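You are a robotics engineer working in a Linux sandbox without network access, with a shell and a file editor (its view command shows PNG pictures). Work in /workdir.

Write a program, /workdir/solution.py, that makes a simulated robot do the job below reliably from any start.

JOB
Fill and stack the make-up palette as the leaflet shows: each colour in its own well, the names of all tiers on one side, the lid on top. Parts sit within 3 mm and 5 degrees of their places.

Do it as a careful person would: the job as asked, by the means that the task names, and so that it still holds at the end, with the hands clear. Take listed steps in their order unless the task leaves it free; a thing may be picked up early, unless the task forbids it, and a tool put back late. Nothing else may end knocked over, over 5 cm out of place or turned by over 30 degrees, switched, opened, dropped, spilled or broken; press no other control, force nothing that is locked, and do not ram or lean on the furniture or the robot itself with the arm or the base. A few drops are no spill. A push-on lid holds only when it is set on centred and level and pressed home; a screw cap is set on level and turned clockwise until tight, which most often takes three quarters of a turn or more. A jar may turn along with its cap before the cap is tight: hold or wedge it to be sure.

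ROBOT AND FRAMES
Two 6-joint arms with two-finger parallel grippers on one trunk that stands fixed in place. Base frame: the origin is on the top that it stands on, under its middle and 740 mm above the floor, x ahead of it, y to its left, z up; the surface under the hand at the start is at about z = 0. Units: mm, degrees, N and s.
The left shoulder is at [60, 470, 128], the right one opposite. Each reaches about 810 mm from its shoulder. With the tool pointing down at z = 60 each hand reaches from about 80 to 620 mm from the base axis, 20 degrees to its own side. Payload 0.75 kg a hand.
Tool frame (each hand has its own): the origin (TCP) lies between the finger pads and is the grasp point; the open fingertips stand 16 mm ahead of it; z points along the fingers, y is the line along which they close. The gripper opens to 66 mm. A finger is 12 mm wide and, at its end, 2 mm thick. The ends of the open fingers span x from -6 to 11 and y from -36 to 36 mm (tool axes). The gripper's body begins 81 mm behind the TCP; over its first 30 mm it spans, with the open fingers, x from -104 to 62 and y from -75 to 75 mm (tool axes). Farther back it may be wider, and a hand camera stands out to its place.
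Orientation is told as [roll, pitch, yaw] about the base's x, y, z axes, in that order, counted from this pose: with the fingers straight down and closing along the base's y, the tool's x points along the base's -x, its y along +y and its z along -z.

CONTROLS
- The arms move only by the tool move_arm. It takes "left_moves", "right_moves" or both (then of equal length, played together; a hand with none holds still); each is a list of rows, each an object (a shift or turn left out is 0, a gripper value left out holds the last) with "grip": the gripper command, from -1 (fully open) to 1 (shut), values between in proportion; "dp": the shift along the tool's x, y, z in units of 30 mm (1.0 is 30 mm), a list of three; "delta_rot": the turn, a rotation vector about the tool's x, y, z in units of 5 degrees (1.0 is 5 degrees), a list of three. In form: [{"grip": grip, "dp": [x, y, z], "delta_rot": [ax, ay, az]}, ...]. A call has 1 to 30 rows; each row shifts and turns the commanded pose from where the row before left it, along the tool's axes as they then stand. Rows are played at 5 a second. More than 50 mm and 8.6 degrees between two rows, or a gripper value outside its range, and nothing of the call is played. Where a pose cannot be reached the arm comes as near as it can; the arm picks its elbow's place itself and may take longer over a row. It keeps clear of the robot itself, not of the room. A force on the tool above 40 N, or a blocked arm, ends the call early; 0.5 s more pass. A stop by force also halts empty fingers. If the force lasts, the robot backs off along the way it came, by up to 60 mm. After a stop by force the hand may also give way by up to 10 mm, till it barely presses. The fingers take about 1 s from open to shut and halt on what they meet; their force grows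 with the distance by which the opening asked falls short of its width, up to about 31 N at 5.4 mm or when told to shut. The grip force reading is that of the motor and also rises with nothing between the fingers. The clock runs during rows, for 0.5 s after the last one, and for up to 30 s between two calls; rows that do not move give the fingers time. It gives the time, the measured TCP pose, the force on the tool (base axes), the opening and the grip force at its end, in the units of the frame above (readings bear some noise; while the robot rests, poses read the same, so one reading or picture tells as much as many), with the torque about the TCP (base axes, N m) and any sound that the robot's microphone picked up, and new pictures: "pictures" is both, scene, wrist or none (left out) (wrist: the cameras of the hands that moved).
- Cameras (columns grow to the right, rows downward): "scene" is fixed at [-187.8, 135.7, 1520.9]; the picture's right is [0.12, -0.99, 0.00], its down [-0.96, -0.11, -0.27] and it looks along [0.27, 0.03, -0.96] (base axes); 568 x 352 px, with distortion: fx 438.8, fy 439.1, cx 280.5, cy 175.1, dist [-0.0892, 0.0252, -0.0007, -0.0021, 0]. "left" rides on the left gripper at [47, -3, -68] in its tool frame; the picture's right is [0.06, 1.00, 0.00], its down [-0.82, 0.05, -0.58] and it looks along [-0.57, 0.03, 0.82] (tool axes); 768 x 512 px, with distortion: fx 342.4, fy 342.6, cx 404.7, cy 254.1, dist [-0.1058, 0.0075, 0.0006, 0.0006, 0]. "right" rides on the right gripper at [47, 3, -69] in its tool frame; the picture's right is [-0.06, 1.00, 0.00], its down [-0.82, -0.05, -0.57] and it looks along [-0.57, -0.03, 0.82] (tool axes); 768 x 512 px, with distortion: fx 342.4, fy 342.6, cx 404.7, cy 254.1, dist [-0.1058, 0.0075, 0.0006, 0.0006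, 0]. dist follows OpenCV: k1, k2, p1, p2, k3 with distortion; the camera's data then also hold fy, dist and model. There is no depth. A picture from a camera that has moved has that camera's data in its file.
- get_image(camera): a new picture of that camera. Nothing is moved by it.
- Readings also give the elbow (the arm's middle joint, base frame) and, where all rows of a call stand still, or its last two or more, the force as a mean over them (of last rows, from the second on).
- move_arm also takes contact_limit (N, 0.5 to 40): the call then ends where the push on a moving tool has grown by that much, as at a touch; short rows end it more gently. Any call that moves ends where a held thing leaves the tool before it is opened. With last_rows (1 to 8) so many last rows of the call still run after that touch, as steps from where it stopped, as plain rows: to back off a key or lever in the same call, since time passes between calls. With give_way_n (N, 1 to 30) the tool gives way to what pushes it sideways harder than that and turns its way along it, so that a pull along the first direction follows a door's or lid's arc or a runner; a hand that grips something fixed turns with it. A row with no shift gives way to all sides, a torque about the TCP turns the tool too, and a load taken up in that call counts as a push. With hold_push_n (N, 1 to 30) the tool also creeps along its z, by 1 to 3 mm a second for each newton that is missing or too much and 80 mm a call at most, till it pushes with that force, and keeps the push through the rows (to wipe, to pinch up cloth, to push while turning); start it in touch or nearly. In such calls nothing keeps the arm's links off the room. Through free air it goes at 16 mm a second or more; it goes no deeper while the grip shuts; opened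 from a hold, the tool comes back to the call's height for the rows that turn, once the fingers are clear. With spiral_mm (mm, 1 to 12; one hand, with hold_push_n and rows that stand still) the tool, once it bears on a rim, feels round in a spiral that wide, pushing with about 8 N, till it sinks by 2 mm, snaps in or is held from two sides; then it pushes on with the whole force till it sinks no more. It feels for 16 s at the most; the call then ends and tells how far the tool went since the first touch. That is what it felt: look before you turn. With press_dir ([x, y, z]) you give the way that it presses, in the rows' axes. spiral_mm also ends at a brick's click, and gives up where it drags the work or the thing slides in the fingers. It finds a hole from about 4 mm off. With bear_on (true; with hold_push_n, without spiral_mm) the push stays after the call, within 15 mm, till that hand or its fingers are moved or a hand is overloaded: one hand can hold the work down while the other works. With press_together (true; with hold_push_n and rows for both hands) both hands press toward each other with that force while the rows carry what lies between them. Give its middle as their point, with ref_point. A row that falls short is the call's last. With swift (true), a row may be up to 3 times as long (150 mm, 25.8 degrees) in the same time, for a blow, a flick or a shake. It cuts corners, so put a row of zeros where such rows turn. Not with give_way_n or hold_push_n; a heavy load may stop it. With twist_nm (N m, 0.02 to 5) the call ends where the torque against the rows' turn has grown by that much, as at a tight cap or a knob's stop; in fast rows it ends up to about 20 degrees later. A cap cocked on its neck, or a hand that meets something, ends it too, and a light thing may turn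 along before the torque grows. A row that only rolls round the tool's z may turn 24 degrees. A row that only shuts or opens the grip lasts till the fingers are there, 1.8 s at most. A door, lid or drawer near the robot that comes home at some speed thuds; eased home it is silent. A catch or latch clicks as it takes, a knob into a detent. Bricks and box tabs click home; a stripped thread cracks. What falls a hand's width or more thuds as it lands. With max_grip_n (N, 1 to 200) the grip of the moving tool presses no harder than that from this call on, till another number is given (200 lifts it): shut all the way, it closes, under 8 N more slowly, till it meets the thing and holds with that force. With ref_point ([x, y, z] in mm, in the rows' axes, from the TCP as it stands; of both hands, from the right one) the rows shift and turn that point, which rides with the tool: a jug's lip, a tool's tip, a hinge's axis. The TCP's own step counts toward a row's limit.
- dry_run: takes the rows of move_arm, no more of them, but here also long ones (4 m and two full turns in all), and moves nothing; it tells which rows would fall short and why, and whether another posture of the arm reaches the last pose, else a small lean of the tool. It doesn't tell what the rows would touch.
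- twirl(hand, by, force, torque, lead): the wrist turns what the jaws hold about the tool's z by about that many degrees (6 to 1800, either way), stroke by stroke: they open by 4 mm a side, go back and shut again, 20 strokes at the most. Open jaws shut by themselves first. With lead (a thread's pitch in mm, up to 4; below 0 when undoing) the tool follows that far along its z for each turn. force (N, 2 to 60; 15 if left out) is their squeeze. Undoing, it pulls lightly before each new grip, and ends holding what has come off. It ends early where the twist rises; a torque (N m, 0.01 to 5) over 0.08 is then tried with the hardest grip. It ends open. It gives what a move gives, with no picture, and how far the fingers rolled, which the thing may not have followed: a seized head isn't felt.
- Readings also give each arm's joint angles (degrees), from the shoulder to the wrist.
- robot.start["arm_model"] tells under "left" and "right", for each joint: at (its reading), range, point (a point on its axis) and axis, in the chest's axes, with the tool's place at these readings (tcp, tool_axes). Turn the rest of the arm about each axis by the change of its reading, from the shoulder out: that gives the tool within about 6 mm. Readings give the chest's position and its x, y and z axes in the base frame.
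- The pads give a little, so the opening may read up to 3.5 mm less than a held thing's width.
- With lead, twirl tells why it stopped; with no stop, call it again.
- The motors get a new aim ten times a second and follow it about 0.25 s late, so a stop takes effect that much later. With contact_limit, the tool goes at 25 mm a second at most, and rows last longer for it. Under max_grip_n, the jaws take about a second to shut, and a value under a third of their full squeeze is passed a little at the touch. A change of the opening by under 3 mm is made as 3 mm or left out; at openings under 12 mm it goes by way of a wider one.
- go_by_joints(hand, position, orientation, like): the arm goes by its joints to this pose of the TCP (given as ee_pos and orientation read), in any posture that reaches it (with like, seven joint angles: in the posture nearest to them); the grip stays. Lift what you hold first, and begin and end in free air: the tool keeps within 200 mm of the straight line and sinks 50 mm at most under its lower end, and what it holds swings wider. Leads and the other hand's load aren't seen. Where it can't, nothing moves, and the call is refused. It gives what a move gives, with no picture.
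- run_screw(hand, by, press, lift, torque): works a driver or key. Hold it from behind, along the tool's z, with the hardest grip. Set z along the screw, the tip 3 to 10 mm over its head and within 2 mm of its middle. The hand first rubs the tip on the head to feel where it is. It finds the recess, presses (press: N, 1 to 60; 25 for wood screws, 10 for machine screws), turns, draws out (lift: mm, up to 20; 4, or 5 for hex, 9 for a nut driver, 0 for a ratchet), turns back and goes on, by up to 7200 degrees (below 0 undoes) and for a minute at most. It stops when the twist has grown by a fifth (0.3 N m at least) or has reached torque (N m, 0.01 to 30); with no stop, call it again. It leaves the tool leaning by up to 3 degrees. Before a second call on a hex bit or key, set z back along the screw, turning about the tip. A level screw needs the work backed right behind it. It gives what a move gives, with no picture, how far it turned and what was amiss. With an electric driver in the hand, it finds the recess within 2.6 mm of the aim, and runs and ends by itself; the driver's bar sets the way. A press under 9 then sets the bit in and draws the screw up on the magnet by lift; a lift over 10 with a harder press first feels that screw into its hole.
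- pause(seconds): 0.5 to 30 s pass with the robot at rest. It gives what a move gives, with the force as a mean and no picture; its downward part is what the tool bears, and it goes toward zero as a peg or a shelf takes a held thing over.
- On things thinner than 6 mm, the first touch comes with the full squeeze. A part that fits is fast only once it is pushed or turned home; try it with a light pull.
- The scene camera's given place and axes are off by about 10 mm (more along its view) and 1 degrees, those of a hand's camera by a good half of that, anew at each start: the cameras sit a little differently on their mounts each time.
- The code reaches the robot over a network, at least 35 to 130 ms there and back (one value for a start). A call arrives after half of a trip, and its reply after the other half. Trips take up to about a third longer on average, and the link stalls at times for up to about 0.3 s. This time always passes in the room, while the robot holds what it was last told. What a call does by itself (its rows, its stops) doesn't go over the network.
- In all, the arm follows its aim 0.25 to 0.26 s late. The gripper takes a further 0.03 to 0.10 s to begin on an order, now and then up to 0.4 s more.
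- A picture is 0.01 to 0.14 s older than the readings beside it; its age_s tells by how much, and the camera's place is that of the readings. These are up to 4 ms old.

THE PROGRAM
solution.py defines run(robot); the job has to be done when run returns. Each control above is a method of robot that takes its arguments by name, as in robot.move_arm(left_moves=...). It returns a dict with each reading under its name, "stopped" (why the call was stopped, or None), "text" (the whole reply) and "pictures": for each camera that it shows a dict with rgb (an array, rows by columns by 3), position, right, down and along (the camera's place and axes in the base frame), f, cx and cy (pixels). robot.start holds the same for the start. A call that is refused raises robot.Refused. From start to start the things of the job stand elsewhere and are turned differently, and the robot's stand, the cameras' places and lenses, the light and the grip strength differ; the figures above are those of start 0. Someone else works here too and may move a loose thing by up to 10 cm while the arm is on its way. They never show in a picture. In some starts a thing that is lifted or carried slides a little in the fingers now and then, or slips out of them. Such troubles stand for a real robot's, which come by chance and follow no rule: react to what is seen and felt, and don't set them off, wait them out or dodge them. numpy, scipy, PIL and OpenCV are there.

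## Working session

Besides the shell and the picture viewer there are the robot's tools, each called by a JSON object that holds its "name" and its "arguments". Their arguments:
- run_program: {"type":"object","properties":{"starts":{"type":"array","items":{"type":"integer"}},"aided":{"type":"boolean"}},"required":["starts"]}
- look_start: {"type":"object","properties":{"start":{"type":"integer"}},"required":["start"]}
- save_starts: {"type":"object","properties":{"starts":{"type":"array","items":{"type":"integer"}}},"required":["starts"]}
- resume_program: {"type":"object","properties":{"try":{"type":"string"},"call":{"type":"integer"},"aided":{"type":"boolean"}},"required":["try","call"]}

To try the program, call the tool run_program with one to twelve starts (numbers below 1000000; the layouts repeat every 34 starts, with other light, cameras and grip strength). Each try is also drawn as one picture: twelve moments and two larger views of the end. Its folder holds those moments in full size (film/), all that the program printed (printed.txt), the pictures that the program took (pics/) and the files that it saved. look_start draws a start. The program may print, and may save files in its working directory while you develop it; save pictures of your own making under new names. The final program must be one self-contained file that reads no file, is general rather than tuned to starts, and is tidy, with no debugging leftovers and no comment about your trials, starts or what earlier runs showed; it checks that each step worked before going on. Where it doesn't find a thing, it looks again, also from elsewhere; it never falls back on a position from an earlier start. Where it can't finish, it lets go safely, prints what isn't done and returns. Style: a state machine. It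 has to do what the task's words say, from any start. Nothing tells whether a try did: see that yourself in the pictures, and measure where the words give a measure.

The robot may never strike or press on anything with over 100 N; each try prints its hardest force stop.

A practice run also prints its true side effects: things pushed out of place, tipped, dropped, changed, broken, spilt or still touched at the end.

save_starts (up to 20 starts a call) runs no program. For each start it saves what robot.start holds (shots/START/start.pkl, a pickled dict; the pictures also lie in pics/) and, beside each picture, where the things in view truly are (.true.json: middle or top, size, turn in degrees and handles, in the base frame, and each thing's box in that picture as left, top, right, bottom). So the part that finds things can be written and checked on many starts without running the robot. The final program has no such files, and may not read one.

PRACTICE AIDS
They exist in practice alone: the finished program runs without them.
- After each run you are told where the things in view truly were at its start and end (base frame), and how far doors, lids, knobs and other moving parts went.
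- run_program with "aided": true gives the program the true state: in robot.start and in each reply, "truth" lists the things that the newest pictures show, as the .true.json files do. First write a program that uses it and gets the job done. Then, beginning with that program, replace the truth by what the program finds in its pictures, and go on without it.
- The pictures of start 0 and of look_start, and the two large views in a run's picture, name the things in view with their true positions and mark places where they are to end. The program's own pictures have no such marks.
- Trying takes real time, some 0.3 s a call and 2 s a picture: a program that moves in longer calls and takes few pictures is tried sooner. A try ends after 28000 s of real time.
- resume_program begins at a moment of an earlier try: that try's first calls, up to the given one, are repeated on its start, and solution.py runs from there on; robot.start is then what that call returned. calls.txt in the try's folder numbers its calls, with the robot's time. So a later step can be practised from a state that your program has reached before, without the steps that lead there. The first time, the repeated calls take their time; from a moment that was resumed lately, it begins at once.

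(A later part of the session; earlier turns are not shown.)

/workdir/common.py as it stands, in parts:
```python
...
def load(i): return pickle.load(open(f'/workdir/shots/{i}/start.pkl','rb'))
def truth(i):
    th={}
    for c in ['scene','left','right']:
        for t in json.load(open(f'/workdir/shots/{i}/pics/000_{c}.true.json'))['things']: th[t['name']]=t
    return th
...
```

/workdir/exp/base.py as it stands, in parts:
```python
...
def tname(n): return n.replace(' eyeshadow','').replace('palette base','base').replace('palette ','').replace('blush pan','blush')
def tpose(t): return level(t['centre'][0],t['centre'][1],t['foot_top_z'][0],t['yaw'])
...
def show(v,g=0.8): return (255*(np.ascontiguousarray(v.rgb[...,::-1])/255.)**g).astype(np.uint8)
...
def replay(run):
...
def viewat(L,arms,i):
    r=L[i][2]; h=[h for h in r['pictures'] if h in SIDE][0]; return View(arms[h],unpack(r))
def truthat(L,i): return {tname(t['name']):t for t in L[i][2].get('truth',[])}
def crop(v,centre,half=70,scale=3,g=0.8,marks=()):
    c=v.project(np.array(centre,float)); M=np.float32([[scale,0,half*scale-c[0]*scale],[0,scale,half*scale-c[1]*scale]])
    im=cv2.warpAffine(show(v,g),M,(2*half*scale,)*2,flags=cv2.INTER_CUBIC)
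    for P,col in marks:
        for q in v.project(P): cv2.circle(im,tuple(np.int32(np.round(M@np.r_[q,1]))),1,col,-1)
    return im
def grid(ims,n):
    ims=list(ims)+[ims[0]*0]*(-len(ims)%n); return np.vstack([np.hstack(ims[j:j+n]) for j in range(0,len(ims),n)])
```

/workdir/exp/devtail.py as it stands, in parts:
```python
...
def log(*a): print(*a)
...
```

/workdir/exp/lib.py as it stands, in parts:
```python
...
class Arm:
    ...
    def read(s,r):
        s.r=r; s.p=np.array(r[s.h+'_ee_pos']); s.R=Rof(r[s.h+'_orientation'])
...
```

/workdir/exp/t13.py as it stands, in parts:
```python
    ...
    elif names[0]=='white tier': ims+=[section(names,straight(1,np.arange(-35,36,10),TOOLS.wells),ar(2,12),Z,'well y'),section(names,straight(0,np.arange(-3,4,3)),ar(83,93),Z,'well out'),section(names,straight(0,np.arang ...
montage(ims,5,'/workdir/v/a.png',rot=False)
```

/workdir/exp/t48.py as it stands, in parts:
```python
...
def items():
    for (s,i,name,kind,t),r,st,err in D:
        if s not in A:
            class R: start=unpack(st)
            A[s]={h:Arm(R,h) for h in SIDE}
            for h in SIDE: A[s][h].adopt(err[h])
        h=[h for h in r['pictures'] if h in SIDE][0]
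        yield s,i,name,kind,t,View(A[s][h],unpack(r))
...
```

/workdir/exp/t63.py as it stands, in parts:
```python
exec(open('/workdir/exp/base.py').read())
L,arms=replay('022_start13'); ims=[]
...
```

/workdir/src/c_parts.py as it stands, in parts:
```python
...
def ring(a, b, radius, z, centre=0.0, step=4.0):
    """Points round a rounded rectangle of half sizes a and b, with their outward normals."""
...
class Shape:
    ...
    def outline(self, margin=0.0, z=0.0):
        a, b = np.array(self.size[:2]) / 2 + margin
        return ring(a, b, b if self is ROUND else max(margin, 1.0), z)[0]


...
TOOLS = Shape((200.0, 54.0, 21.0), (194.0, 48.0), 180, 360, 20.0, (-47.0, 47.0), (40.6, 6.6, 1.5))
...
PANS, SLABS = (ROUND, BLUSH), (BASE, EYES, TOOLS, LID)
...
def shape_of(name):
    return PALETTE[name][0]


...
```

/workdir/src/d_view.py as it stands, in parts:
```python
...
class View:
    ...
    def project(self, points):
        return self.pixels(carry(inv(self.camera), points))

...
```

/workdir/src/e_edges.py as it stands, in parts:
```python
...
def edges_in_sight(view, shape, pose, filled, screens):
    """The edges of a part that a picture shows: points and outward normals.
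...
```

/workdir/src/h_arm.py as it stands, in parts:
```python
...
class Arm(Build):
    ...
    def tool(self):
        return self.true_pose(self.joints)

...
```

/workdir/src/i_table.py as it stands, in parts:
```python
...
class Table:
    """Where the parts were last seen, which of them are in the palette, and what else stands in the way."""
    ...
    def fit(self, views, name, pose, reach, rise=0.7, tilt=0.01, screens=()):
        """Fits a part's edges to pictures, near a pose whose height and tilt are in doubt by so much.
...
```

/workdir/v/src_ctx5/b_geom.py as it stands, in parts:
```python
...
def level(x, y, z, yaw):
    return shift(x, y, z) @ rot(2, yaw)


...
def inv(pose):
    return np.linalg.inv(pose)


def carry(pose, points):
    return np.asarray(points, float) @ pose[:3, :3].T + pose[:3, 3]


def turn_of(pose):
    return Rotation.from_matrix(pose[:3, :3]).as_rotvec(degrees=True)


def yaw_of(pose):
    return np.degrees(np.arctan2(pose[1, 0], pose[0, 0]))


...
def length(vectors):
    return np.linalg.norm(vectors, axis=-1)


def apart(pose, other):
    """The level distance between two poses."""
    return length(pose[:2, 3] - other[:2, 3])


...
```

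```bash
cd /workdir && cat src/f_find.py src/g_calib.py; cat exp/base.py exp/devtail.py exp/sumry.py; cat mk.sh
```

```text
# ----------------------------------------------------------------------------------- finding parts

LEGIBLE = 0.035                                 # lettering that is surely a name


def plain_patches(view):
    """The small plain patches of a picture: the pixels of their borders, and their colours."""
    root = np.sqrt(view.rgb + 8)
    slope = np.sqrt((cv2.Sobel(root, -1, 1, 0) ** 2 + cv2.Sobel(root, -1, 0, 1) ** 2).sum(2)) / 8
    for limit in (0.1, 0.16, 0.28, 0.5):
        plain = cv2.morphologyEx(np.uint8((slope < limit) & (view.free > 0)), cv2.MORPH_OPEN, np.ones((3, 3)))
        count, labels, boxes, _ = cv2.connectedComponentsWithStats(plain, connectivity=4)
        for label in range(1, count):
            left, top, wide, high, area = boxes[label]
            if 60 < area < 40000:
                window = np.s_[max(top - 4, 0):top + high + 4, max(left - 4, 0):left + wide + 4]
                patch = np.uint8(labels[window] == label)
                grown = cv2.dilate(patch, cv2.getStructuringElement(cv2.MORPH_ELLIPSE, (5, 5)))
                border = max(cv2.findContours(grown, cv2.RETR_EXTERNAL, cv2.CHAIN_APPROX_NONE)[0], key=len)[:, 0]
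                border = border + np.array([window[1].start, window[0].start], float)
                if view.shows(border).mean() > 0.9:
                    yield border, np.median(view.rgb[window][patch > 0], 0)


def pan_within(view, border):
    """The shape of a pan whose top has this border in the picture, and its pose; or two Nones."""
    eye, height = view.camera[:3, 3], ROUND.size[2]
    points = view.on_plane(border, height)
    if length(points - eye).max() > min(560.0, 3.0 * eye[2]):
        return None, None
    flat = np.float32(points[:, :2])
    middle, (long, short), yaw = cv2.minAreaRect(flat)
    if long < short:
        long, short, yaw = short, long, yaw + 90
    fill = cv2.contourArea(flat) / max(long * short, 1.0)
    if long < 1.25 * short and 0.72 < fill < 0.87:
        shape = ROUND
    elif 1.35 * short < long < 2.0 * short and fill > 0.85:
        shape = BLUSH
    else:
        return None, None
    top = eye + (np.r_[middle, height] - eye) * shape.face[0] / long
    return shape, level(*top - [0, 0, height], yaw)


@dataclass
class Pan:
    """A pan in a picture; gaps tells how unlike each part's colour it is."""
    view: View
    shape: Shape
    pose: np.ndarray
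    gaps: dict

    def names(self):
        """What it may be, the likeliest first."""
        names = sorted((name for name in PALETTE if shape_of(name) is self.shape), key=self.gaps.get)
        return [name for name in names if self.gaps[name] < min(1.4, self.gaps[names[0]] + 0.35)]

    def on_table(self):
        """Its pose, moved along the line of sight till it lies on the table."""
        height = self.shape.size[2]
        top = self.view.on_plane(self.view.project(carry(self.pose, [0, 0, height])), height)
        return level(*top[:2], 0, yaw_of(self.pose))

    def among_wood(self):
        around = carry(self.on_table(), self.shape.outline(16.0))
        return self.view.is_wood(self.view.colours(around)).sum() >= 0.3 * len(around)


def gaps_of(view, rgb):
    return {name: float(view.gap(rgb, colour)) for name, (_, colour) in PALETTE.items()}


def pans_in(view, highest=0.0):
    """The pans in a picture that lie no higher than highest, as their size tells."""
    eye, pans = view.camera[:3, 3], []
    for border, rgb in plain_patches(view):
        shape, pose = pan_within(view, border)
        if shape and -0.3 * eye[2] < pose[2, 3] < highest + 0.2 * eye[2]:
            pan = Pan(view, shape, pose, gaps_of(view, rgb))
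            if pan.names() and all(apart(other.on_table(), pan.on_table()) > 8 for other in pans):
                pan.pose, share = fit_face([view], shape, pose, 2.5, (3, 3, 10, 3, 3, 5))
                if share > 0.75:
                    pans.append(pan)
    return pans


def lettering(view, pose):
    """How strong the fine pattern is where a tier would have its name; 0 if that is out of sight."""
    along, up = np.meshgrid(np.arange(-24, 24, 0.5), np.arange(5.5, 11, 1.0))
    pixels = view.project(carry(pose, np.stack([along, np.full_like(along, -BASE.size[1] / 2), up], -1)))
    grey = np.log(sample(view.rgb, pixels).mean(2) + 20)
    return np.median((np.abs(grey - cv2.blur(grey, (13, 1))) * view.shows(pixels)).mean(0))


class Map:
    """What several pictures show on a level plane, cell by cell."""

    CELL = 3.0

    def __init__(self, views, z, low=(-90.0, -640.0), high=(780.0, 780.0)):
        self.low = np.array(low)
        xs, ys = (np.arange(a, b, self.CELL) for a, b in zip(low, high))
        self.points = np.stack(np.broadcast_arrays(xs[None], ys[:, None], z), -1)
        self.layers = []
        for view in views:
            slant = (view.camera[2, 3] - z) / length(self.points - view.camera[:3, 3])
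            near = slant > 0.35
            pixels = view.project(self.points[near])
            shown = view.shows(pixels)
            near[near] = shown
            self.layers.append((view, near, slant[near] ** 2, sample(view.rgb, pixels[shown])))

    def votes(self, test):
        """From -1 where no picture passes the test to 1 where all do; 0 where none shows the cell."""
        votes, weights = np.zeros((2, *self.points.shape[:2]), np.float32)
        for view, cells, weight, rgb in self.layers:
            votes[cells] += np.where(test(view, rgb), weight, -weight)
            weights[cells] += weight
        return votes / (weights + 0.02)

    def coloured(self, colour):
        return self.votes(lambda view, rgb: (view.gap(rgb, colour) < 1.3) & ~view.is_wood(rgb))

    def places(self, name, count):
        """The best few places for a slab or an applicator: (score, x, y, yaw)."""
        own, wood = self.coloured(PALETTE[name][1]), self.votes(View.is_wood)
        if shape_of(name) is APPLICATOR:
            return self._match([(own, (0, 0), (20, 4.6), 0.3), (self.coloured(SPONGE), (28, 99), (38, 4.6), 0.4),
                                (own, (42, 9), (48, 15), -0.15), (wood, (42, 9), (48, 15), 0.15)], 51, 5.0, count)
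        return self._match([(own, (0, 0), (99, 26), 0.5),
                            (own, (103, 30), (112, 39), -0.25), (wood, (103, 30), (112, 39), 0.25)], 120, 3.0, count)

    def _match(self, frames, reach, step, count):
        """frames are votes, the inner and outer half sizes of the area in which they count, and a weight."""
        grid = np.meshgrid(*[np.arange(-reach, reach + 1, self.CELL)] * 2)
        best, yaws = np.full((2, *self.points.shape[:2]), -1.0)
        for yaw in np.arange(0, 180, step):
            along, across = np.abs(np.einsum("ij,jkl->ikl", rot(2, -yaw)[:2, :2], grid))
            score = 0
            for votes, inner, outer, weight in frames:
                kernel = np.float32((along < outer[0]) & (across < outer[1]) & ~((along < inner[0]) & (across < inner[1])))
                score = score + cv2.filter2D(votes, -1, kernel * weight / kernel.sum(), borderType=cv2.BORDER_CONSTANT)
            yaws[score > best] = yaw
            best = np.maximum(best, score)
        found = []
        for _ in range(count):
            cell = np.unravel_index(best.argmax(), best.shape)
            found.append((best[cell], *self.points[cell][:2], yaws[cell]))
            best[length(self.points - self.points[cell]) < reach / 3] = -1
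        return found

# ------------------------------------------------------------------------------------- calibration

class Build:
    """How an arm truly stands: the errors of its joint readings, its camera's mount and its foot."""

    SPREAD = np.array([1.0, 0.5, 0.5, 2.5, 2.5, 2.5,  5.0, 5.0, 6.0, 0.5, 0.5, 0.5,  4.0, 4.0, 1.5, 0.4, 0.4])

    def __init__(self, hand, start):
        self.hand = hand
        self.drawn_mount = inv(read_tool(start, hand)) @ read_camera(start["pictures"][hand])
        self.drawn_mount[:3, 3] = 47.0, -3.0 * SIDE[hand], -68.0
        self.adopt(np.zeros(len(self.SPREAD)))

    def adopt(self, errors):
        self.errors = np.array(errors)
        self.mount = self.mount_with(errors[6:12])
        self.foot = shift(*shoulder(self.hand)) @ nudge([*errors[12:], 0]) @ shift(*-shoulder(self.hand))

    def mount_with(self, change):
        return shift(*change[:3]) @ self.drawn_mount @ nudge([0, 0, 0, *change[3:]])

    def true_pose(self, joints):
        return self.foot @ forward(self.hand, joints + self.errors[:6])

    def joints_for(self, tool):
        return inverse(self.hand, inv(self.foot) @ tool) - self.errors[:6]


class FingerOutline:
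    """The edges of the fingers in a picture; they tell how the camera sits on the hand."""

    def __init__(self, view):
        points, tangents = [], []
        for side, edge in zip((-1, 1), view.finger_edges()):
            shares = np.linspace(0.3, 0.93, 10), np.linspace(0.2, 0.8, 6), np.linspace(0.07, 0.9, 10)
            for a, b, share in zip(edge, edge[1:], shares):
                points.append(a + share[:, None] * (b - a))
                tangents.append(np.tile(side * (b - a) / length(b - a), (len(share), 1)))
        self.view, self.points = view, np.vstack(points)
        _, self.normals = image_normals(view, carry(view.tool, self.points), np.vstack(tangents) @ view.tool[:3, :3].T)
        self.change = self._search()
        for reach in (6, 3, 3):
            pixels = self._pixels(self.change)
            offsets, gradients, _ = edge_profiles(view, pixels, self.normals, reach)
            strength, places = peaks_of(offsets, gradients.mean(2))
            self.found = strength.max(1) > 0.4
            self.edges = pixels + places[np.arange(len(pixels)), strength.argmax(1)][:, None] * self.normals
            self.change = solve(lambda x: self.misfit(x) / 0.4, self.change, Build.SPREAD[6:12], width=2)
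        self.quality = np.exp(-self.misfit(self.change) ** 2).sum() / len(self.points)

    def _pixels(self, change):
        return self.view.pixels(carry(inv(self.view.arm.mount_with(change)), self.points))

    def _search(self):
        bright = cv2.GaussianBlur(np.log(self.view.rgb.max(2) + 10), (0, 0), 1.5)
        shifts = np.array(list(itertools.product(np.arange(-16, 16.1), np.arange(-14, 14.1), np.arange(-21, 21.1, 1.5))))
        pixels = self.view.pixels(carry(inv(self.view.arm.drawn_mount), self.points[::2] - shifts[:, None]))
        step = sample(bright, pixels + 3 * self.normals[::2]) - sample(bright, pixels - 3 * self.normals[::2])
        return np.r_[shifts[np.minimum(step, 0.5).sum(1).argmax()], 0, 0, 0]

    def misfit(self, change):
        return ((self._pixels(change) - self.edges) * self.normals).sum(1)[self.found]


def calibrate(arms, views):
    """Fits both arms' errors so that all pictures agree on where the pans lie; tells whether they do."""
    fingers = []
    for arm in arms:
        outlines = [FingerOutline(view) for view in [view for view in views if view.arm is arm][:4]]
        fingers.append(max(outlines, key=lambda outline: outline.quality))
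        arm.adopt(np.r_[arm.errors[:6], fingers[-1].change, arm.errors[12:]])
    for view in views:
        view.update()
    sightings = [(k, pan.names()[0], carry(pan.on_table(), [0, 0, ROUND.size[2]]))
                 for k, view in enumerate(views) for pan in pans_in(view) if pan.among_wood()]
    names = sorted({name for _, name, _ in sightings})
    if len(names) < 4:
        return False
    places = []
    for name in names:
        points = np.array([point for _, other, point in sightings if other == name])
        places.append(points[np.minimum(length(points - points[:, None]), 40).sum(1).argmin()])
    in_view = [k for k, _, _ in sightings]
    of_pan = [names.index(name) for _, name, _ in sightings]
    pixels = np.array([views[k].project(point) for k, _, point in sightings])
    size = len(Build.SPREAD)

    def misfit(x):
        for k, arm in enumerate(arms):
            arm.adopt(x[k * size:(k + 1) * size])
        cameras = inv(np.array([view.arm.true_pose(view.joints) @ view.arm.mount for view in views]))[in_view]
        points = (np.array(places) + x[2 * size:].reshape(-1, 2) @ np.eye(3)[:2])[of_pan]
        return views[0].pixels(np.einsum("nij,nj->ni", cameras[:, :3, :3], points) + cameras[:, :3, 3]) - pixels

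    def residuals(x):
        pans = misfit(x).ravel() / 0.5
        return np.concatenate([pans, *(outline.misfit(arm.errors[6:12]) for arm, outline in zip(arms, fingers))])

    x = np.concatenate([arm.errors for arm in arms] + [np.zeros(2 * len(names))])
    for width in (40, 12, 4, 2):
        x = solve(residuals, x, np.r_[Build.SPREAD, Build.SPREAD, [100] * 2 * len(names)], rounds=3, width=width)
    errors = length(misfit(x))
    for view in views:
        view.update()
    log('  calibration', [(np.percentile(errors[[views[k].arm is arm for k in in_view]], [50, 90]), round(f.quality, 2), arm.errors) for arm, f in zip(arms, fingers)])
    return all(sum(views[k].arm is arm and error < 1.5 for k, error in zip(in_view, errors)) >= 20 for arm in arms)

import sys,time,glob; sys.path.insert(0,'/workdir')
from common import load,truth,pickle,montage,bgr,json
for f in sorted(glob.glob('/workdir/src/[a-y]_*.py')): exec(compile(open(f).read(),f,'exec'))
np.set_printoptions(precision=2,suppress=True,linewidth=200)
def tname(n): return n.replace(' eyeshadow','').replace('palette base','base').replace('palette ','').replace('blush pan','blush')
def tpose(t): return level(t['centre'][0],t['centre'][1],t['foot_top_z'][0],t['yaw'])
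class FakeArm:
    def __init__(s,h,start):
        s.hand=h; s.offsets=np.zeros(6); s.mount=inv(read_tool(start,h))@read_camera(start['pictures'][h]); s.mount[:3,3]=47,-3*SIDE[h],-68
import __main__
for _n in ("View","Build"): setattr(__main__,_n,globals()[_n])
def show(v,g=0.8): return (255*(np.ascontiguousarray(v.rgb[...,::-1])/255.)**g).astype(np.uint8)
def calviews(k):
    V=pickle.load(open(f'/workdir/v/cal{k}.pkl','rb'))
    for v in V: v.rgb=v.rgb.astype(np.float32); v.tint=v.tint.astype(np.float32); v.update()
    return V
def readlog(run):
    f=open(glob.glob(f'/workdir/runs/{run}*/log.pk')[0],'rb'); L=[]
    while True:
        try: L.append(pickle.load(f))
        except EOFError: return L
def unpack(r):
    r=dict(r)
    if r.get('pictures'): r['pictures']={c:dict(p,rgb=cv2.imdecode(p['rgb'],1)) for c,p in r['pictures'].items()}
    return r
import os
def surveyed(s,run='015',redo=False):
    L=readlog(f'{run}_start{s}'+'/'*0) if False else [x for x in _log(f'/workdir/runs/{run}_start{s}/log.pk')]
    class R: start=unpack(L[0][2])
    arms={h:Arm(R,h) for h in SIDE}; views=[]; T=dict(truth(s%34)); T={tname(n):t for n,t in T.items()}
    for n,k,r in L[1:]:
        for t in r.get('truth',[]): T[tname(t['name'])]=t
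        for h in r.get('pictures') or (): 
            if h in SIDE: views.append(View(arms[h],unpack(r)))
    f=f'/workdir/v/err{s}.pkl'
    if os.path.exists(f) and not redo:
        for h,e in pickle.load(open(f,'rb')).items(): arms[h].adopt(e)
        for v in views: v.update()
    else:
        fingers=[]
        for a in arms.values():
            V=[v for v in views if v.arm is a]; F=max((FingerOutline(v) for v in V[:4]),key=lambda f:f.quality); e=a.errors; e[6:12]=F.change; a.adopt(e); fingers.append(F)
        for v in views: v.update()
        e=calibrate(list(arms.values()),fingers,views)
        for (h,a),F in zip(arms.items(),fingers): print(s,h,len(e[h]),np.percentile(e[h],[50,90,100]),'F',F.quality.round(2),np.sqrt((F.misfit(a.errors[6:12])**2).mean()).round(2),a.errors)
        pickle.dump({h:a.errors for h,a in arms.items()},open(f,'wb'))
    return arms,views,T
def _log(p):
    f=open(p,'rb')
    while True:
        try: yield pickle.load(f)
        except EOFError: return
STARTS=[3,6,7,8,10,11,12,13]
def top(views,T,z,hx,hy,s=4):
    X,Y=np.meshgrid(np.arange(-hx,hx,1/s),np.arange(hy,-hy,-1/s)); P=carry(T,np.stack([X,Y,X*0+z],-1))
    return [(sample(v.rgb,v.project(P))[...,::-1]*(0.3+0.7*v.shows(v.project(P))[...,None])).astype(np.uint8) for v in views]
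def log(*a): print(*a)
def replay(run):
    L=list(_log(f'/workdir/runs/{run}/log.pk'))
    class R: start=unpack(L[0][2])
    arms={h:Arm(R,h) for h in SIDE}
    f=f'/workdir/v/err_{run}.pkl'
    if os.path.exists(f):
        for h,e in pickle.load(open(f,'rb')).items(): arms[h].adopt(e)
    else:
        views=[]
        for n,k,r in L[1:]:
            views+=[View(arms[h],unpack(r)) for h in (r.get('pictures') or ()) if h in SIDE]
            if len(views)==32: break
        calibrate(list(arms.values()),views)
        pickle.dump({h:a.errors for h,a in arms.items()},open(f,'wb'))
    return L,arms
def viewat(L,arms,i):
    r=L[i][2]; h=[h for h in r['pictures'] if h in SIDE][0]; return View(arms[h],unpack(r))
def truthat(L,i): return {tname(t['name']):t for t in L[i][2].get('truth',[])}
def crop(v,centre,half=70,scale=3,g=0.8,marks=()):
    c=v.project(np.array(centre,float)); M=np.float32([[scale,0,half*scale-c[0]*scale],[0,scale,half*scale-c[1]*scale]])
    im=cv2.warpAffine(show(v,g),M,(2*half*scale,)*2,flags=cv2.INTER_CUBIC)
    for P,col in marks:
        for q in v.project(P): cv2.circle(im,tuple(np.int32(np.round(M@np.r_[q,1]))),1,col,-1)
    return im
def grid(ims,n):
    ims=list(ims)+[ims[0]*0]*(-len(ims)%n); return np.vstack([np.hstack(ims[j:j+n]) for j in range(0,len(ims),n)])

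# ===== development harness =====
import pickle as _pickle, sys as _sys, time as _time, traceback as _tb
class _Rec:
    def __init__(s,robot):
        s._r=robot; s.start=robot.start; s.Refused=robot.Refused; s.f=open('log.pk','wb'); s.n=0; s.put('start',{},robot.start)
    def put(s,name,k,r):
        d=dict(r); s.last=r
        if d.get('pictures'): d['pictures']={c:dict(p,rgb=cv2.imencode('.png',p['rgb'])[1]) for c,p in d['pictures'].items()}
        _pickle.dump((name,k,d),s.f); s.f.flush()
    def __getattr__(s,name):
        def call(**k):
            try: r=getattr(s._r,name)(**k)
            except s.Refused as e: s.put(name,k,{'refused':str(e)}); s.n+=1; print('  REFUSED',name,e); raise
            s.n+=1; s.put(name,k,r)
            if r.get('stopped'): print('  STOPPED',s.n,r['stopped'])
            return r
        return call
def _tname(n): return n.replace(' eyeshadow','').replace('palette base','base').replace('palette ','').replace('blush pan','blush')
def _truth(r): return {_tname(t['name']):t for t in r.get('truth',[])}
def log(*a): print(*a)
def _true(job):
    T=[(_tname(t['name']),t) for t in REC.last.get('truth',[])]; n=job.name
    if not T: return ''
    tier=place_of(n)[0]; tp=lambda t: level(*t['centre'][:2],t['foot_top_z'][0],t['yaw'])
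    own=[t for k,t in T if k==n or ('applicator' in k and 'applicator' in n) or ('lid' in k and n=='lid')]; under=[t for k,t in T if k==tier]
    if not own or not under: return 'TRUE?'
    d,t=min(((inv(tp(under[0])@place_of(n)[1])@tp(t),t) for t in own),key=lambda e:length(e[0][:3,3])); return f'TRUE {d[:3,3].round(1)} yaw {yaw_of(d):.0f} tilt {t["tilt"]}'
_run=run
def run(robot):
    np.set_printoptions(precision=2,suppress=True,linewidth=200)
    old=_sys.stdout; _sys.stdout=open('out.txt','w',buffering=1); t0=_time.time(); rec=_Rec(robot); globals()['REC']=rec
    try: _run(rec)
    except Exception: _tb.print_exc(file=_sys.stdout); print(_tb.format_exc()[-600:],file=old)
    _sys.stdout=old; print('calls',rec.n,'real',round(_time.time()-t0)); print(open('out.txt').read()[-200:])
import sys,glob,re,numpy as np
np.set_printoptions(precision=2,suppress=True,linewidth=200)
vec=lambda s:np.array(s.split(),float)
G=[];H=[];A=[];D=[];C=[];N=[]
for d in sorted(sum((glob.glob(f'/workdir/runs/{p}*') for p in sys.argv[1:]),[])):
    T=open(d+'/out.txt').read().splitlines(); st='';ev=[];n=0
    for l in T:
        m=re.match(r'([A-Z_]+) (.*) \[call (\d+)\]',l)
        if m:
            st=m; 
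            if m[1]=='LOWER': n=0
            continue
        if l.startswith('  at grasp'): A.append(vec(re.search(r'\[(.*?)\]',l)[1]))
        elif l.startswith('  at '): n+=1
        elif l.startswith('  gripped'): G.append(vec(re.search(r'\[(.*?)\]',l)[1]))
        elif l.startswith('  down'): D.append(vec(re.search(r'\[(.*?)\]',l)[1])); N.append(n)
        elif l.startswith('  held'):
            s=float(re.search(r'slid (\S+)',l)[1]); H.append(s)
            if s>2: ev.append(f'   ~{st[2]}@{st[3]} '+l.strip()[:90])
        elif l.startswith('  STOPPED') and 'LOWER' in st[1]: ev.append(f'   ~{st[2]}@{st[3]} '+l.strip()[:70])
        elif l.startswith('  check'):
            m=re.search(r'TRUE \[(.*?)\] yaw (\S+) tilt (\S+)',l)
            if m and (abs(vec(m[1])).max()>1.9 or float(m[3])>0): ev.append(f'   !{st[2]}@{st[3]} '+l.strip()[:110])
        elif not l.startswith(' '): ev.append(f'   {st[1]}@{st[3]} '+l[:110])
    print(d.split('/')[-1],'calls',st[3],'relays',sum('spot [' in l for l in T)); print('\n'.join(ev))
for n,x in (('at grasp',A),('gripped',G),('down',D)):
    x=np.array(x); print(n,len(x),'xy',np.percentile(np.hypot(x[:,0],x[:,1]),[50,90,100]),'z',np.percentile(x[:,2],[0,10,50,90,100]))
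print('stages',np.bincount(N),'slid',np.percentile(H,[50,90,97]))
#!/bin/bash
# mk.sh [experiment file]  -> solution.py with the dev harness; mk.sh final -> tidy program
cd /workdir
if [ "$1" = final ]; then cat src/*.py | grep -v '^ *log(' > solution.py
elif [ -n "$1" ]; then cat src/*.py "$@" exp/devtail.py > solution.py
else cat src/*.py exp/devtail.py > solution.py; fi
python -m py_compile solution.py
```

```bash
cd /workdir && ls runs | tail -8; grep -n "silver" runs/022_start13/out.txt | head -20; tail -12 runs/022_start13/out.txt | cut -c1-200; echo; sed -n '/READ_NAME white/,$p' runs/022_start3/out.txt | head -30 | cut -c1-200
```

```text
020_start3
020_start6
021_start3
021_start6
022_start13
022_start14
022_start3
022_start8
253:silver pan: it is out of reach
254:FINISH silver pan [call 183]
255:Not in place: silver pan, green pan, blue pan, purple pan, black pan, white tier, first applicator, second applicator, lid
  held [ 0.04  0.02 -0.07] [0.04 0.08 0.01] slid 0.2 q 0.73 opening 53.5
  at 11 miss 1.95 [ 1.49 -0.6  12.38]
  at 10 miss 0.92 [-0.02 -0.12 10.39]
  down [ 0.25 -0.21 -0.04] tips 5.2 F [-0.2, -0.1, 3.2]
RELEASE teal tier [call 179]
CHECK teal tier [call 181]
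  check [ 0.82 -0.41 -0.7 ] tilt 0.2 high -0.5 q 0.75 TRUE [ 0.9 -0.4  0. ] yaw 0 tilt 0
CHOOSE teal tier [call 182]
  plan left turn 0 0 pitch 0 cost inf spot False
silver pan: it is out of reach
FINISH silver pan [call 183]
Not in place: silver pan, green pan, blue pan, purple pan, black pan, white tier, first applicator, second applicator, lid

READ_NAME white tier [call 303]
  sight white tier [ 176.52 -177.95   -0.45] 145.2 moved [-0.43  0.69 -0.11] tilt 0.0 q 0.38 False
white tier: the white tier is not where it was
CHOOSE white tier [call 304]
SEARCH white tier [call 304]
  found white tier [ 176.71 -177.4    -0.27] 145.2
CHOOSE white tier [call 306]
READ_NAME white tier [call 306]
  sight white tier [ 177.81 -176.69   -0.41] 145.3 moved [-0.5  -1.21 -0.14] tilt 0.0 q 0.58 True
  lettering {180: np.float32(0.007914504)}
  sight white tier [ 176.6  -178.22   -0.36] 145.2 moved [0.13 1.94 0.05] tilt 0.0 q 0.34 False
white tier: the white tier is not where it was
CHOOSE white tier [call 309]
SEARCH white tier [call 309]
  found white tier [ 176.75 -177.38   -0.27] 145.2
CHOOSE white tier [call 311]
READ_NAME white tier [call 311]
  sight white tier [ 177.84 -176.75   -0.43] 145.4 moved [-0.54 -1.14 -0.15] tilt 0.0 q 0.55 True
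  lettering {180: np.float32(0.0065048933)}
  sight white tier [ 176.38 -177.82   -0.35] 145.2 moved [0.6  1.71 0.08] tilt 0.0 q 0.35 False
white tier: the white tier is not where it was
CHOOSE white tier [call 314]
SEARCH white tier [call 314]
  found white tier [ 176.65 -177.17   -0.23] 145.3
CHOOSE white tier [call 316]
READ_NAME white tier [call 316]
  sight white tier [ 178.08 -176.62   -0.39] 145.3 moved [-0.86 -1.27 -0.16] tilt 0.0 q 0.57 True
  lettering {180: np.float32(0.006221851)}
  sight white tier [ 176.97 -178.22   -0.33] 145.3 moved [-0.    1.95  0.06] tilt 0.0 q 0.42 False
white tier: the white tier is not where it was
```

```bash
cd /workdir && cat > /tmp/a.py <<'E'
exec(open('/workdir/exp/base.py').read())
L,arms=replay('022_start3')
ims=[]
for i in (307,309):
    v=viewat(L,arms,i); T=truthat(L,i); 
    im=show(v,1.0)
    p=tpose(T['white tier']) if 'white tier' in T else level(176.7,-177.4,0,145.2)
    pts,out=edges_in_sight(v,TOOLS,p,[],[])
    im2=im.copy()
    for q,o in zip(v.project(carry(p,pts)),out): cv2.circle(im2,tuple(np.int32(np.round(q))),1,(0,0,255) if abs(o[0])>0.7 else (255,0,0),-1)
    ims+=[im,im2]; print(i,p[:3,3],yaw_of(p),v.wood)
cv2.imwrite('/workdir/v/a.png',grid(ims,2))
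E
timeout 300 python3 /tmp/a.py
```

```text
  calibration [(array([0.31, 0.6 ]), np.float64(0.99), array([-0.03, -0.08, -0.28,  0.21,  0.03, -4.29,  2.47, -1.25, -1.17,  0.19,  0.36, -0.3 ,  0.46, -0.76, -0.86,  0.05,  0.12])), (array([0.3 , 0.57]), np.float64(0.99), array([ 0.64,  0.52, -0.55, -2.17, -0.2 ,  1.47,  0.34,  5.05, -4.97, -0.45, -0.15, -0.34, -0.68,  0.78, -0.74,  0.07, -0.23]))]
307 [ 175. -177.    0.] 145.0 [5.2  4.95 4.57]
309 [ 175. -177.    0.] 145.0 [5.31 5.06 4.69]
```

View /workdir/v/a.png

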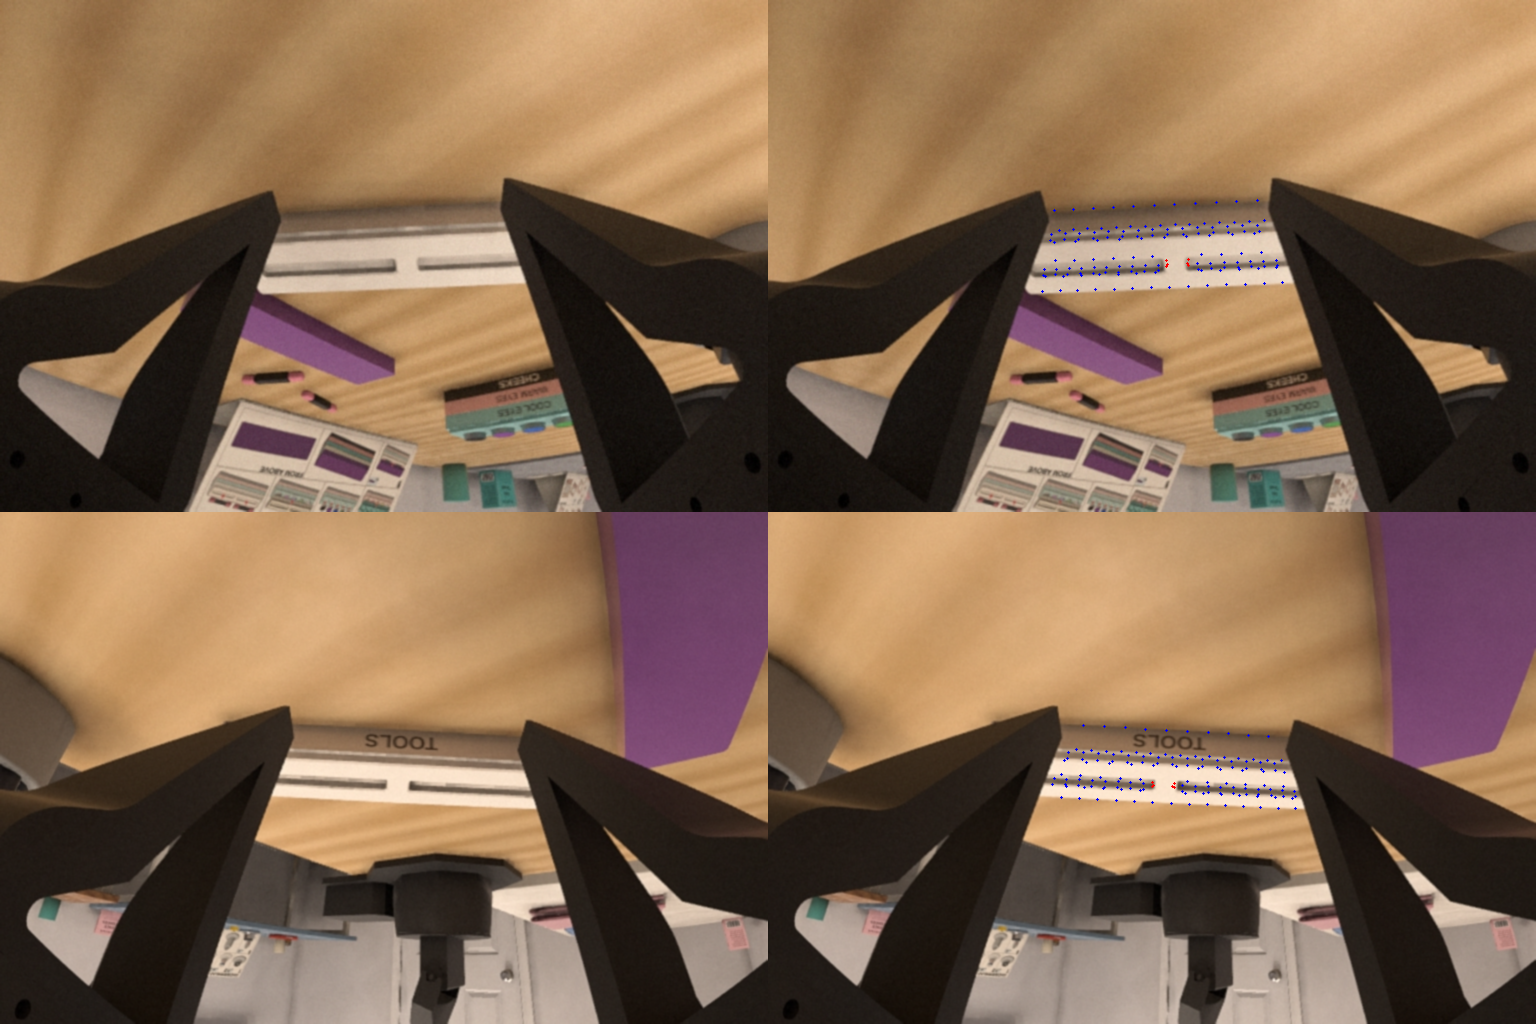

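```bash
cd /workdir && ls -t exp | head -40; cat common.py; grep -l "Planner" exp/*.py; python3 - <<'E'
import sys; sys.path.insert(0,'/workdir')
from common import truth
T=truth(14)
for n,t in dict(T).items(): print(n,{k:t[k] for k in t if k in('centre','yaw','size','foot_top_z')})
E
```

```text
t63.py
sumry.py
p3.py
t62.py
t61.py
p2.py
t60.py
p1.py
e23.py
s22.py
e22.py
t59.py
e21.py
t58.py
t57.py
t56.py
t55.py
e20.py
t54.py
t53.py
t52.py
devtail.py
ed.py
t51.py
t50.py
t49.py
t48.py
t47.py
t46.py
t45.py
base.py
t44.py
t43.py
t42.py
t41.py
t40.py
t34.py
t33.py
t32.py
t31.py
import numpy as np, pickle, json, cv2
from scipy.spatial.transform import Rotation as Rot
R0=np.diag([-1.,1,-1])
def Rof(o): return Rot.from_euler('xyz',o,degrees=True).as_matrix()@R0
def load(i): return pickle.load(open(f'/workdir/shots/{i}/start.pkl','rb'))
def truth(i):
    th={}
    for c in ['scene','left','right']:
        for t in json.load(open(f'/workdir/shots/{i}/pics/000_{c}.true.json'))['things']: th[t['name']]=t
    return th
np.set_printoptions(precision=3,suppress=True,linewidth=200)
def Kof(c): return np.array([[c['f'],0,c['cx']],[0,c['fy'],c['cy']],[0,0,1.]])
def Rc(c): return np.array([c['right'],c['down'],c['along']]).T
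def proj(c,P):
    P=np.asarray(P,float); Q=(P.reshape(-1,3)-c['position'])@Rc(c)
    return cv2.projectPoints(Q,np.zeros(3),np.zeros(3),Kof(c),np.array(c['dist']))[0].reshape(P.shape[:-1]+(2,))
def topview(c,z=10,x=(750,-100),y=(700,-700),s=1.0):
    Y,X=np.meshgrid(np.arange(y[0],y[1],-s),np.arange(x[0],x[1],-s))
    uv=proj(c,np.stack([X,Y,X*0+z],-1)).astype(np.float32)
    return cv2.remap(np.ascontiguousarray(c['rgb'][...,::-1]),uv[...,0],uv[...,1],cv2.INTER_CUBIC)
def pic(l): return l['pictures'][l['hand']]
def bgr(c): return np.ascontiguousarray(c['rgb'][...,::-1])
def montage(ims,n,path,rot=True,s=1.0):
    ims=[cv2.rotate(i,cv2.ROTATE_180) if rot else i for i in ims]
    if s!=1: ims=[cv2.resize(i,None,fx=s,fy=s,interpolation=cv2.INTER_AREA if s<1 else cv2.INTER_CUBIC) for i in ims]
    while len(ims)%n: ims.append(ims[0]*0)
    cv2.imwrite(path,np.vstack([np.hstack(ims[j:j+n]) for j in range(0,len(ims),n)]))
exp/t33.py
palette base {'centre': [332.0, -59.0, 11.0], 'size': [200.0, 54.0, 21.0], 'yaw': -89.0, 'foot_top_z': [0.0, 21.0]}
pink blush pan {'centre': [455.0, -38.0, 5.0], 'size': [48.0, 30.0, 11.0], 'yaw': 27.0, 'foot_top_z': [0.0, 11.0]}
beige blush pan {'centre': [456.0, 299.0, 5.0], 'size': [48.0, 30.0, 11.0], 'yaw': -79.0, 'foot_top_z': [0.0, 11.0]}
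orange blush pan {'centre': [467.0, 25.0, 5.0], 'size': [48.0, 30.0, 11.0], 'yaw': -179.0, 'foot_top_z': [0.0, 11.0]}
pink palette tier {'centre': [110.0, 265.0, 11.0], 'size': [200.0, 54.0, 21.0], 'yaw': -129.0, 'foot_top_z': [0.0, 21.0]}
cream eyeshadow pan {'centre': [157.0, -102.0, 6.0], 'size': [27.0, 27.0, 11.0], 'yaw': -159.0, 'foot_top_z': [0.0, 11.0]}
yellow eyeshadow pan {'centre': [217.0, -60.0, 6.0], 'size': [27.0, 27.0, 11.0], 'yaw': 54.0, 'foot_top_z': [0.0, 11.0]}
orange eyeshadow pan {'centre': [381.0, 202.0, 6.0], 'size': [27.0, 27.0, 11.0], 'yaw': 15.0, 'foot_top_z': [0.0, 11.0]}
red eyeshadow pan {'centre': [435.0, -128.0, 6.0], 'size': [27.0, 27.0, 11.0], 'yaw': 31.0, 'foot_top_z': [0.0, 11.0]}
brown eyeshadow pan {'centre': [310.0, 81.0, 6.0], 'size': [27.0, 27.0, 11.0], 'yaw': 11.0, 'foot_top_z': [0.0, 11.0]}
teal palette tier {'centre': [279.0, 219.0, 11.0], 'size': [200.0, 54.0, 21.0], 'yaw': -104.0, 'foot_top_z': [0.0, 21.0]}
silver eyeshadow pan {'centre': [458.0, -456.0, 6.0], 'size': [27.0, 27.0, 11.0], 'yaw': -41.0, 'foot_top_z': [0.0, 11.0]}
green eyeshadow pan {'centre': [198.0, 31.0, 6.0], 'size': [27.0, 27.0, 11.0], 'yaw': -92.0, 'foot_top_z': [0.0, 11.0]}
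blue eyeshadow pan {'centre': [372.0, 78.0, 6.0], 'size': [27.0, 27.0, 11.0], 'yaw': -51.0, 'foot_top_z': [0.0, 11.0]}
purple eyeshadow pan {'centre': [469.0, 123.0, 6.0], 'size': [27.0, 27.0, 11.0], 'yaw': 171.0, 'foot_top_z': [0.0, 11.0]}
black eyeshadow pan {'centre': [477.0, -290.0, 6.0], 'size': [27.0, 27.0, 11.0], 'yaw': -39.0, 'foot_top_z': [0.0, 11.0]}
```

```bash
cd /workdir && cat exp/t33.py; python3 - <<'E'
import sys; sys.path.insert(0,'/workdir')
from common import truth
for s in range(34): print(s,len(truth(s)),end='; ')
E
ls shots | wc -l; grep -n "found\|missing" runs/022_start14/out.txt | head -12; sed -n '/plan.*cost 29/,+14p' runs/022_start14/out.txt | head -24 | cut -c1-160
```

```text
from base import *
class R: start=load(0)
arms=[Arm(R,h) for h in SIDE]
def sim(s,move,flip):
    tb=Table.__new__(Table); tb.__dict__.update(pickle.load(open(f'../v/table{s}.pkl','rb'))); pl=Planner(arms,tb); out=[]
    tb.poses['base']=tb.poses['base']@rot(2,180*flip)
    b0=tb.poses['base']
    if move:
        S=pl.free_spots('base',1)
        if S: tb.poses['base']=S[0]@rot(2,180*flip)
    tb.seated=['base']; tot=0; t0=time.time()
    for n in list(PALETTE)[1:]:
        for k in range(3):
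            p=pl.to_seat(n)
            if p.spot is None: break
            tb.poses[n]=p.spot@rot(2,p.end_turn); out.append(f'[{n} relay {p.pitch} {p.cost:.0f}]'); tot+=1
        if p.cost>3: out.append(f'{n} {p.arm.hand[0]}{p.pitch} {p.cost:.0f};')
        tb.poses[n]=tb.seat(n); tb.seated.append(n)
    b=tb.poses['base']; print(s,'move' if move else 'stay',b[:2,3].round(),round(yaw_of(b)),'relays',tot,'t',round(time.time()-t0),*out)
for s in STARTS:
    for move in (0,1): sim(s,move,s%2)
0 16; 1 16; 2 16; 3 16; 4 16; 5 16; 6 16; 7 16; 8 16; 9 16; 10 16; 11 16; 12 16; 13 16; 14 16; 15 16; 16 16; 17 16; 18 16; 19 16; 20 16; 21 16; 22 16; 23 16; 24 16; 25 16; 26 16; 27 16; 28 16; 29 16; 30 16; 31 16; 32 16; 33 16; 34
3:  found base [333.49 -57.21  -0.85] 90.6
4:  found pink tier [111.3  268.27  -0.58] 51.3
5:  found teal tier [280.86 222.25  -0.35] 76.5
6:  found white tier [ 105.01 -256.82   -1.25] 144.1
7:  found first applicator [ 277.28 -120.12   -0.89] 92.9
8:  found second applicator [ 483.19 -195.2    -0.44] 29.4
9:  found lid [ 307.7  -330.06   -0.13] 78.8
10:  missing set() front 567.0
430:  found white tier [ 108.64 -250.48   -0.72] 141.7
  plan right turn 0 180 pitch -10 cost 29.7 spot False
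APPROACH first applicator [call 331]
  sight first applicator [ 277.63 -120.05   -0.22] 92.5 moved [ 0.05 -0.35  0.67] tilt 0.0 q 0.78 True
GRASP first applicator [call 333]
  STOPPED 334 stopped in row 4 (right hand): the force on the tool passed its limit at 52 N (the readings are from after the stop); the commanded pose is now th
first applicator: a move ended early (stopped in row 4 (right hand): the force on the tool passed its limit at 52 N (the readings are from after the stop); the 
RECOVER first applicator [call 334]
CHOOSE first applicator [call 335]
  plan right turn 0 180 pitch -10 cost 30.5 spot False
APPROACH first applicator [call 336]
  sight first applicator [ 277.75 -120.37   -0.  ] 92.4 moved [-0.32 -0.11  0.22] tilt 0.0 q 0.79 True
GRASP first applicator [call 337]
  STOPPED 338 stopped in row 3 (right hand): the force on the tool passed its limit at 49 N (the readings are from after the stop); the commanded pose is now th
first applicator: a move ended early (stopped in row 3 (right hand): the force on the tool passed its limit at 49 N (the readings are from after the stop); the 
RECOVER first applicator [call 338]
  plan right turn 0 180 pitch -10 cost 29.6 spot False
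APPROACH first applicator [call 348]
  sight first applicator [ 277.41 -120.33    0.02] 92.5 moved [0.08 0.05 0.04] tilt 0.0 q 0.8 True
GRASP first applicator [call 349]
  STOPPED 350 stopped in row 3 (right hand): the force on the tool passed its limit at 58 N (the readings are from after the stop); the commanded pose is now th
first applicator: a move ended early (stopped in row 3 (right hand): the force on the tool passed its limit at 58 N (the readings are from after the stop); the 
RECOVER first applicator [call 350]
CHOOSE first applicator [call 351]
  plan right turn 0 180 pitch -10 cost 29.6 spot False
```

```bash
cd /workdir && cp -r src v/src_022 && df -h . | tail -1 && du -sh runs && cat > exp/rerun.py <<'E'
"""replays a logged run through the Job of a source dir; hooks may be set"""
import sys,glob,pickle; sys.path.insert(0,'/workdir')
import numpy as np, cv2
def load_src(d):
    G={'__name__':'__main__'}
    for f in sorted(glob.glob(d+'/*.py')): exec(compile(open(f).read(),f,'exec'),G)
    G['log']=lambda *a:None; G['_true']=lambda j:''
    return G
class Done(Exception): pass
class Fake:
    class Refused(Exception): pass
    def __init__(s,run):
        s.f=open(f'/workdir/runs/{run}/log.pk','rb'); s.n=-1; s.start=s.next()
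    def next(s,name=None):
        try: n,k,r=pickle.load(s.f)
        except EOFError: raise Done()
        s.n+=1
        if name and n!=name: raise Done(f'diverged at {s.n}')
        if 'refused' in r: raise s.Refused(r['refused'])
        if r.get('pictures'): r['pictures']={c:dict(p,rgb=cv2.imdecode(p['rgb'],1)) for c,p in r['pictures'].items()}
        s.last=r; return r
    def __getattr__(s,name): return lambda **k: s.next(name)
E
cat > /tmp/h.py <<'E'
exec(open('/workdir/exp/rerun.py').read())
import io,contextlib
run=sys.argv[1]
G=load_src('/workdir/v/src_022'); R=Fake(run); G['REC']=R
Job=G['Job']; rec=[]; tabs=[]
fh=Job.follow_held; ins=Job.inspect; ch=Job.choose
def follow_held(s,view): rec.append(('held',R.n,s.name,s.held.copy())); return fh(s,view)
def inspect(s): rec.append(('grip',R.n,s.name,s.held.copy())); return ins(s)
def choose(s):
    if not tabs: tabs.append(1); pickle.dump(dict(s.table.__dict__),open(f'/workdir/v/table_{run}.pkl','wb')); pickle.dump({a.hand:a.errors for a in s.arms},open(f'/workdir/v/err_{run}.pkl','wb'))
    return ch(s)
Job.follow_held=follow_held; Job.inspect=inspect; Job.choose=choose
with contextlib.redirect_stdout(io.StringIO()):
    try: Job(R).run()
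    except Done as e: print(e,file=sys.stderr)
pickle.dump(rec,open(f'/workdir/v/held_{run}.pkl','wb')); print(run,R.n,len(rec))
E
time (for r in 3 8; do timeout 550 python3 /tmp/h.py 022_start$r & done; wait)
```

```text
/dev/vda        252G  6.5G   75G   8% /
2.9G	runs
022_start8 285 47
022_start3 350 52diverged at 285

real	1m18.167s
user	2m19.788s
sys	0m1.079s
```

```bash
cd /workdir && time (for r in 13 14; do timeout 550 python3 /tmp/h.py 022_start$r & done; wait)
```

```text
022_start13 184 30
022_start14 372 53
real	1m6.808s
user	2m6.032s
sys	0m0.793s
```

```bash
cd /workdir && cat > /tmp/b.py <<'E'
exec(open('/workdir/exp/base.py').read())
log=lambda *a:None
for run in sys.argv[1:]:
    L,arms=replay(run); rec=pickle.load(open(f'/workdir/v/held_{run}.pkl','rb'))
    tb=Table.__new__(Table); tb.seated=['base']; tb.poses={}
    for kind,i,name,held in rec:
        v=viewat(L,arms,i); sh=shape_of(name)
        T=[tpose(t) for t in L[i][2].get('truth',[]) if tname(t['name'])==name or ('applic' in name and 'applic' in t['name'])]
        tt=[t['tilt'] for t in L[i][2].get('truth',[]) if tname(t['name'])==name]
        if kind=='grip': h0=held; t0=None
        if T: 
            t=inv(v.tool)@min(T,key=lambda t:apart(t,v.tool))
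            if kind=='grip': t0=t
            tr=f'true {(t[:3,3]-t0[:3,3]).round(1)} {tt}' if t0 is not None else ''
        else: tr=''
        if kind=='grip': continue
        free,q=tb.fit([v],name,v.tool@h0,4.0,3.0,4.0)
        sp=np.array([.3]*6)
        tight,qt=(fit_face if sh in PANS else fit_edges)([v],sh,v.tool@h0,1.5,sp)
        slid=lambda p: length(carry(inv(v.tool)@p,sh.outline())-carry(h0,sh.outline())).max()
        if slid(free)>1.3 or qt<0.6: print(run[4:],i,name,f'free {slid(free):.1f} q {q:.2f}',(inv(v.tool@h0)@free)[:3,3].round(1),turn_of(inv(v.tool@h0)@free).round(0),f'tight {slid(tight):.1f} q {qt:.2f}',tr)
E
timeout 550 python3 /tmp/b.py 022_start3 022_start8 022_start13 022_start14
```

```text
start3 189 brown pan free 3.5 q 0.64 [-0.9 -0.2  3.1] [-0. -1. -0.] tight 0.4 q 0.56 true [ 1.  -0.8 -0. ] [1]
start3 219 silver pan free 1.3 q 0.61 [ 0.  -0.3 -0.8] [-1.  1. -0.] tight 0.2 q 0.56 true [-1.9 -0.3  0.3] [0]
start3 221 silver pan free 3.2 q 0.56 [ 1.8 -0.1 -1.9] [-3. -0.  0.] tight 0.2 q 0.53 true [-1.4 -0.3 -0.1] [0]
start3 251 blue pan free 2.4 q 0.64 [1.2 1.  1.8] [ 0.  0. -0.] tight 0.4 q 0.67 true [-0.  -0.2  0.1] [1]
start3 267 blue pan free 1.8 q 0.69 [0.7 0.7 1.4] [-0.  1. -0.] tight 0.3 q 0.67 true [-0.4 -0.   0.1] [0]
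start8 179 brown pan free 2.2 q 0.67 [-1.5 -0.2  1.3] [-1. -0. -0.] tight 0.1 q 0.58 true [ 0.1  2.1 -0.1] [0]
start8 211 silver pan free 3.5 q 0.53 [ 2.1 -0.3 -1.4] [-4. -4. -0.] tight 0.8 q 0.50 true [ 1.5  1.4 -0.3] [2]
start8 213 silver pan free 0.8 q 0.58 [ 0.4 -0.2 -0.4] [-1. -1. -0.] tight 0.1 q 0.58 true [1.2 1.  0.8] [4]
start14 225 silver pan free 2.1 q 0.42 [-0.2  0.3  0.7] [ 4. -4.  0.] tight 0.1 q 0.39 true [-2.3 -3.9  0.7] [0]
start14 242 silver pan free 5.1 q 0.47 [ 2.2  1.  -2.7] [ 7. -3.  0.] tight 0.1 q 0.39 true [-2.5 -3.1  0.7] [0]
start14 244 silver pan free 3.4 q 0.56 [-2.1  0.3  1.7] [4. 2. 0.] tight 0.7 q 0.44 true [-3.7 -1.9  3. ] [7]
start14 284 purple pan free 1.9 q 0.69 [-0.7 -0.7  1.2] [ 1.  1. -0.] tight 0.8 q 0.64 true [ 1.  -1.7 -0.6] [0]
start14 286 purple pan free 2.8 q 0.61 [-1.  -1.6  1.7] [0. 2. 0.] tight 0.2 q 0.58 true [ 0.9 -1.5 -0.3] [2]
start14 298 black pan free 2.0 q 0.75 [ 0.2  0.1 -1.9] [ 0. -0.  0.] tight 1.2 q 0.75 true [-4.3 -1.3  1.4] [0]
start14 300 black pan free 1.9 q 0.75 [ 0.1  0.1 -1.8] [0. 0. 0.] tight 1.2 q 0.75 true [-4.9 -1.   2.1] [0]
```

```bash
cd /workdir && cat > /tmp/c.py <<'E'
exec(open('/workdir/exp/base.py').read())
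ims=[]
for run,ids in (('022_start14',(225,242,298)),('022_start8',(211,)),('022_start3',(189,221))):
    L,arms=replay(run); rec=pickle.load(open(f'/workdir/v/held_{run}.pkl','rb'))
    for kind,i,name,held in rec:
        if kind=='grip': h0=held; i0=i
        if i in ids and kind=='held':
            for k in (i0,i):
                v=viewat(L,arms,k); p=v.tool@h0
                ims.append(crop(v,carry(p,[0,0,11]),80,2,0.6,[(carry(p,ring(12.4,12.4,12.4,11,step=4.0)[0]),(0,0,255))]))
cv2.imwrite('/workdir/v/a.png',grid(ims,4))
E
timeout 550 python3 /tmp/c.py
```

```text
(no output)
```

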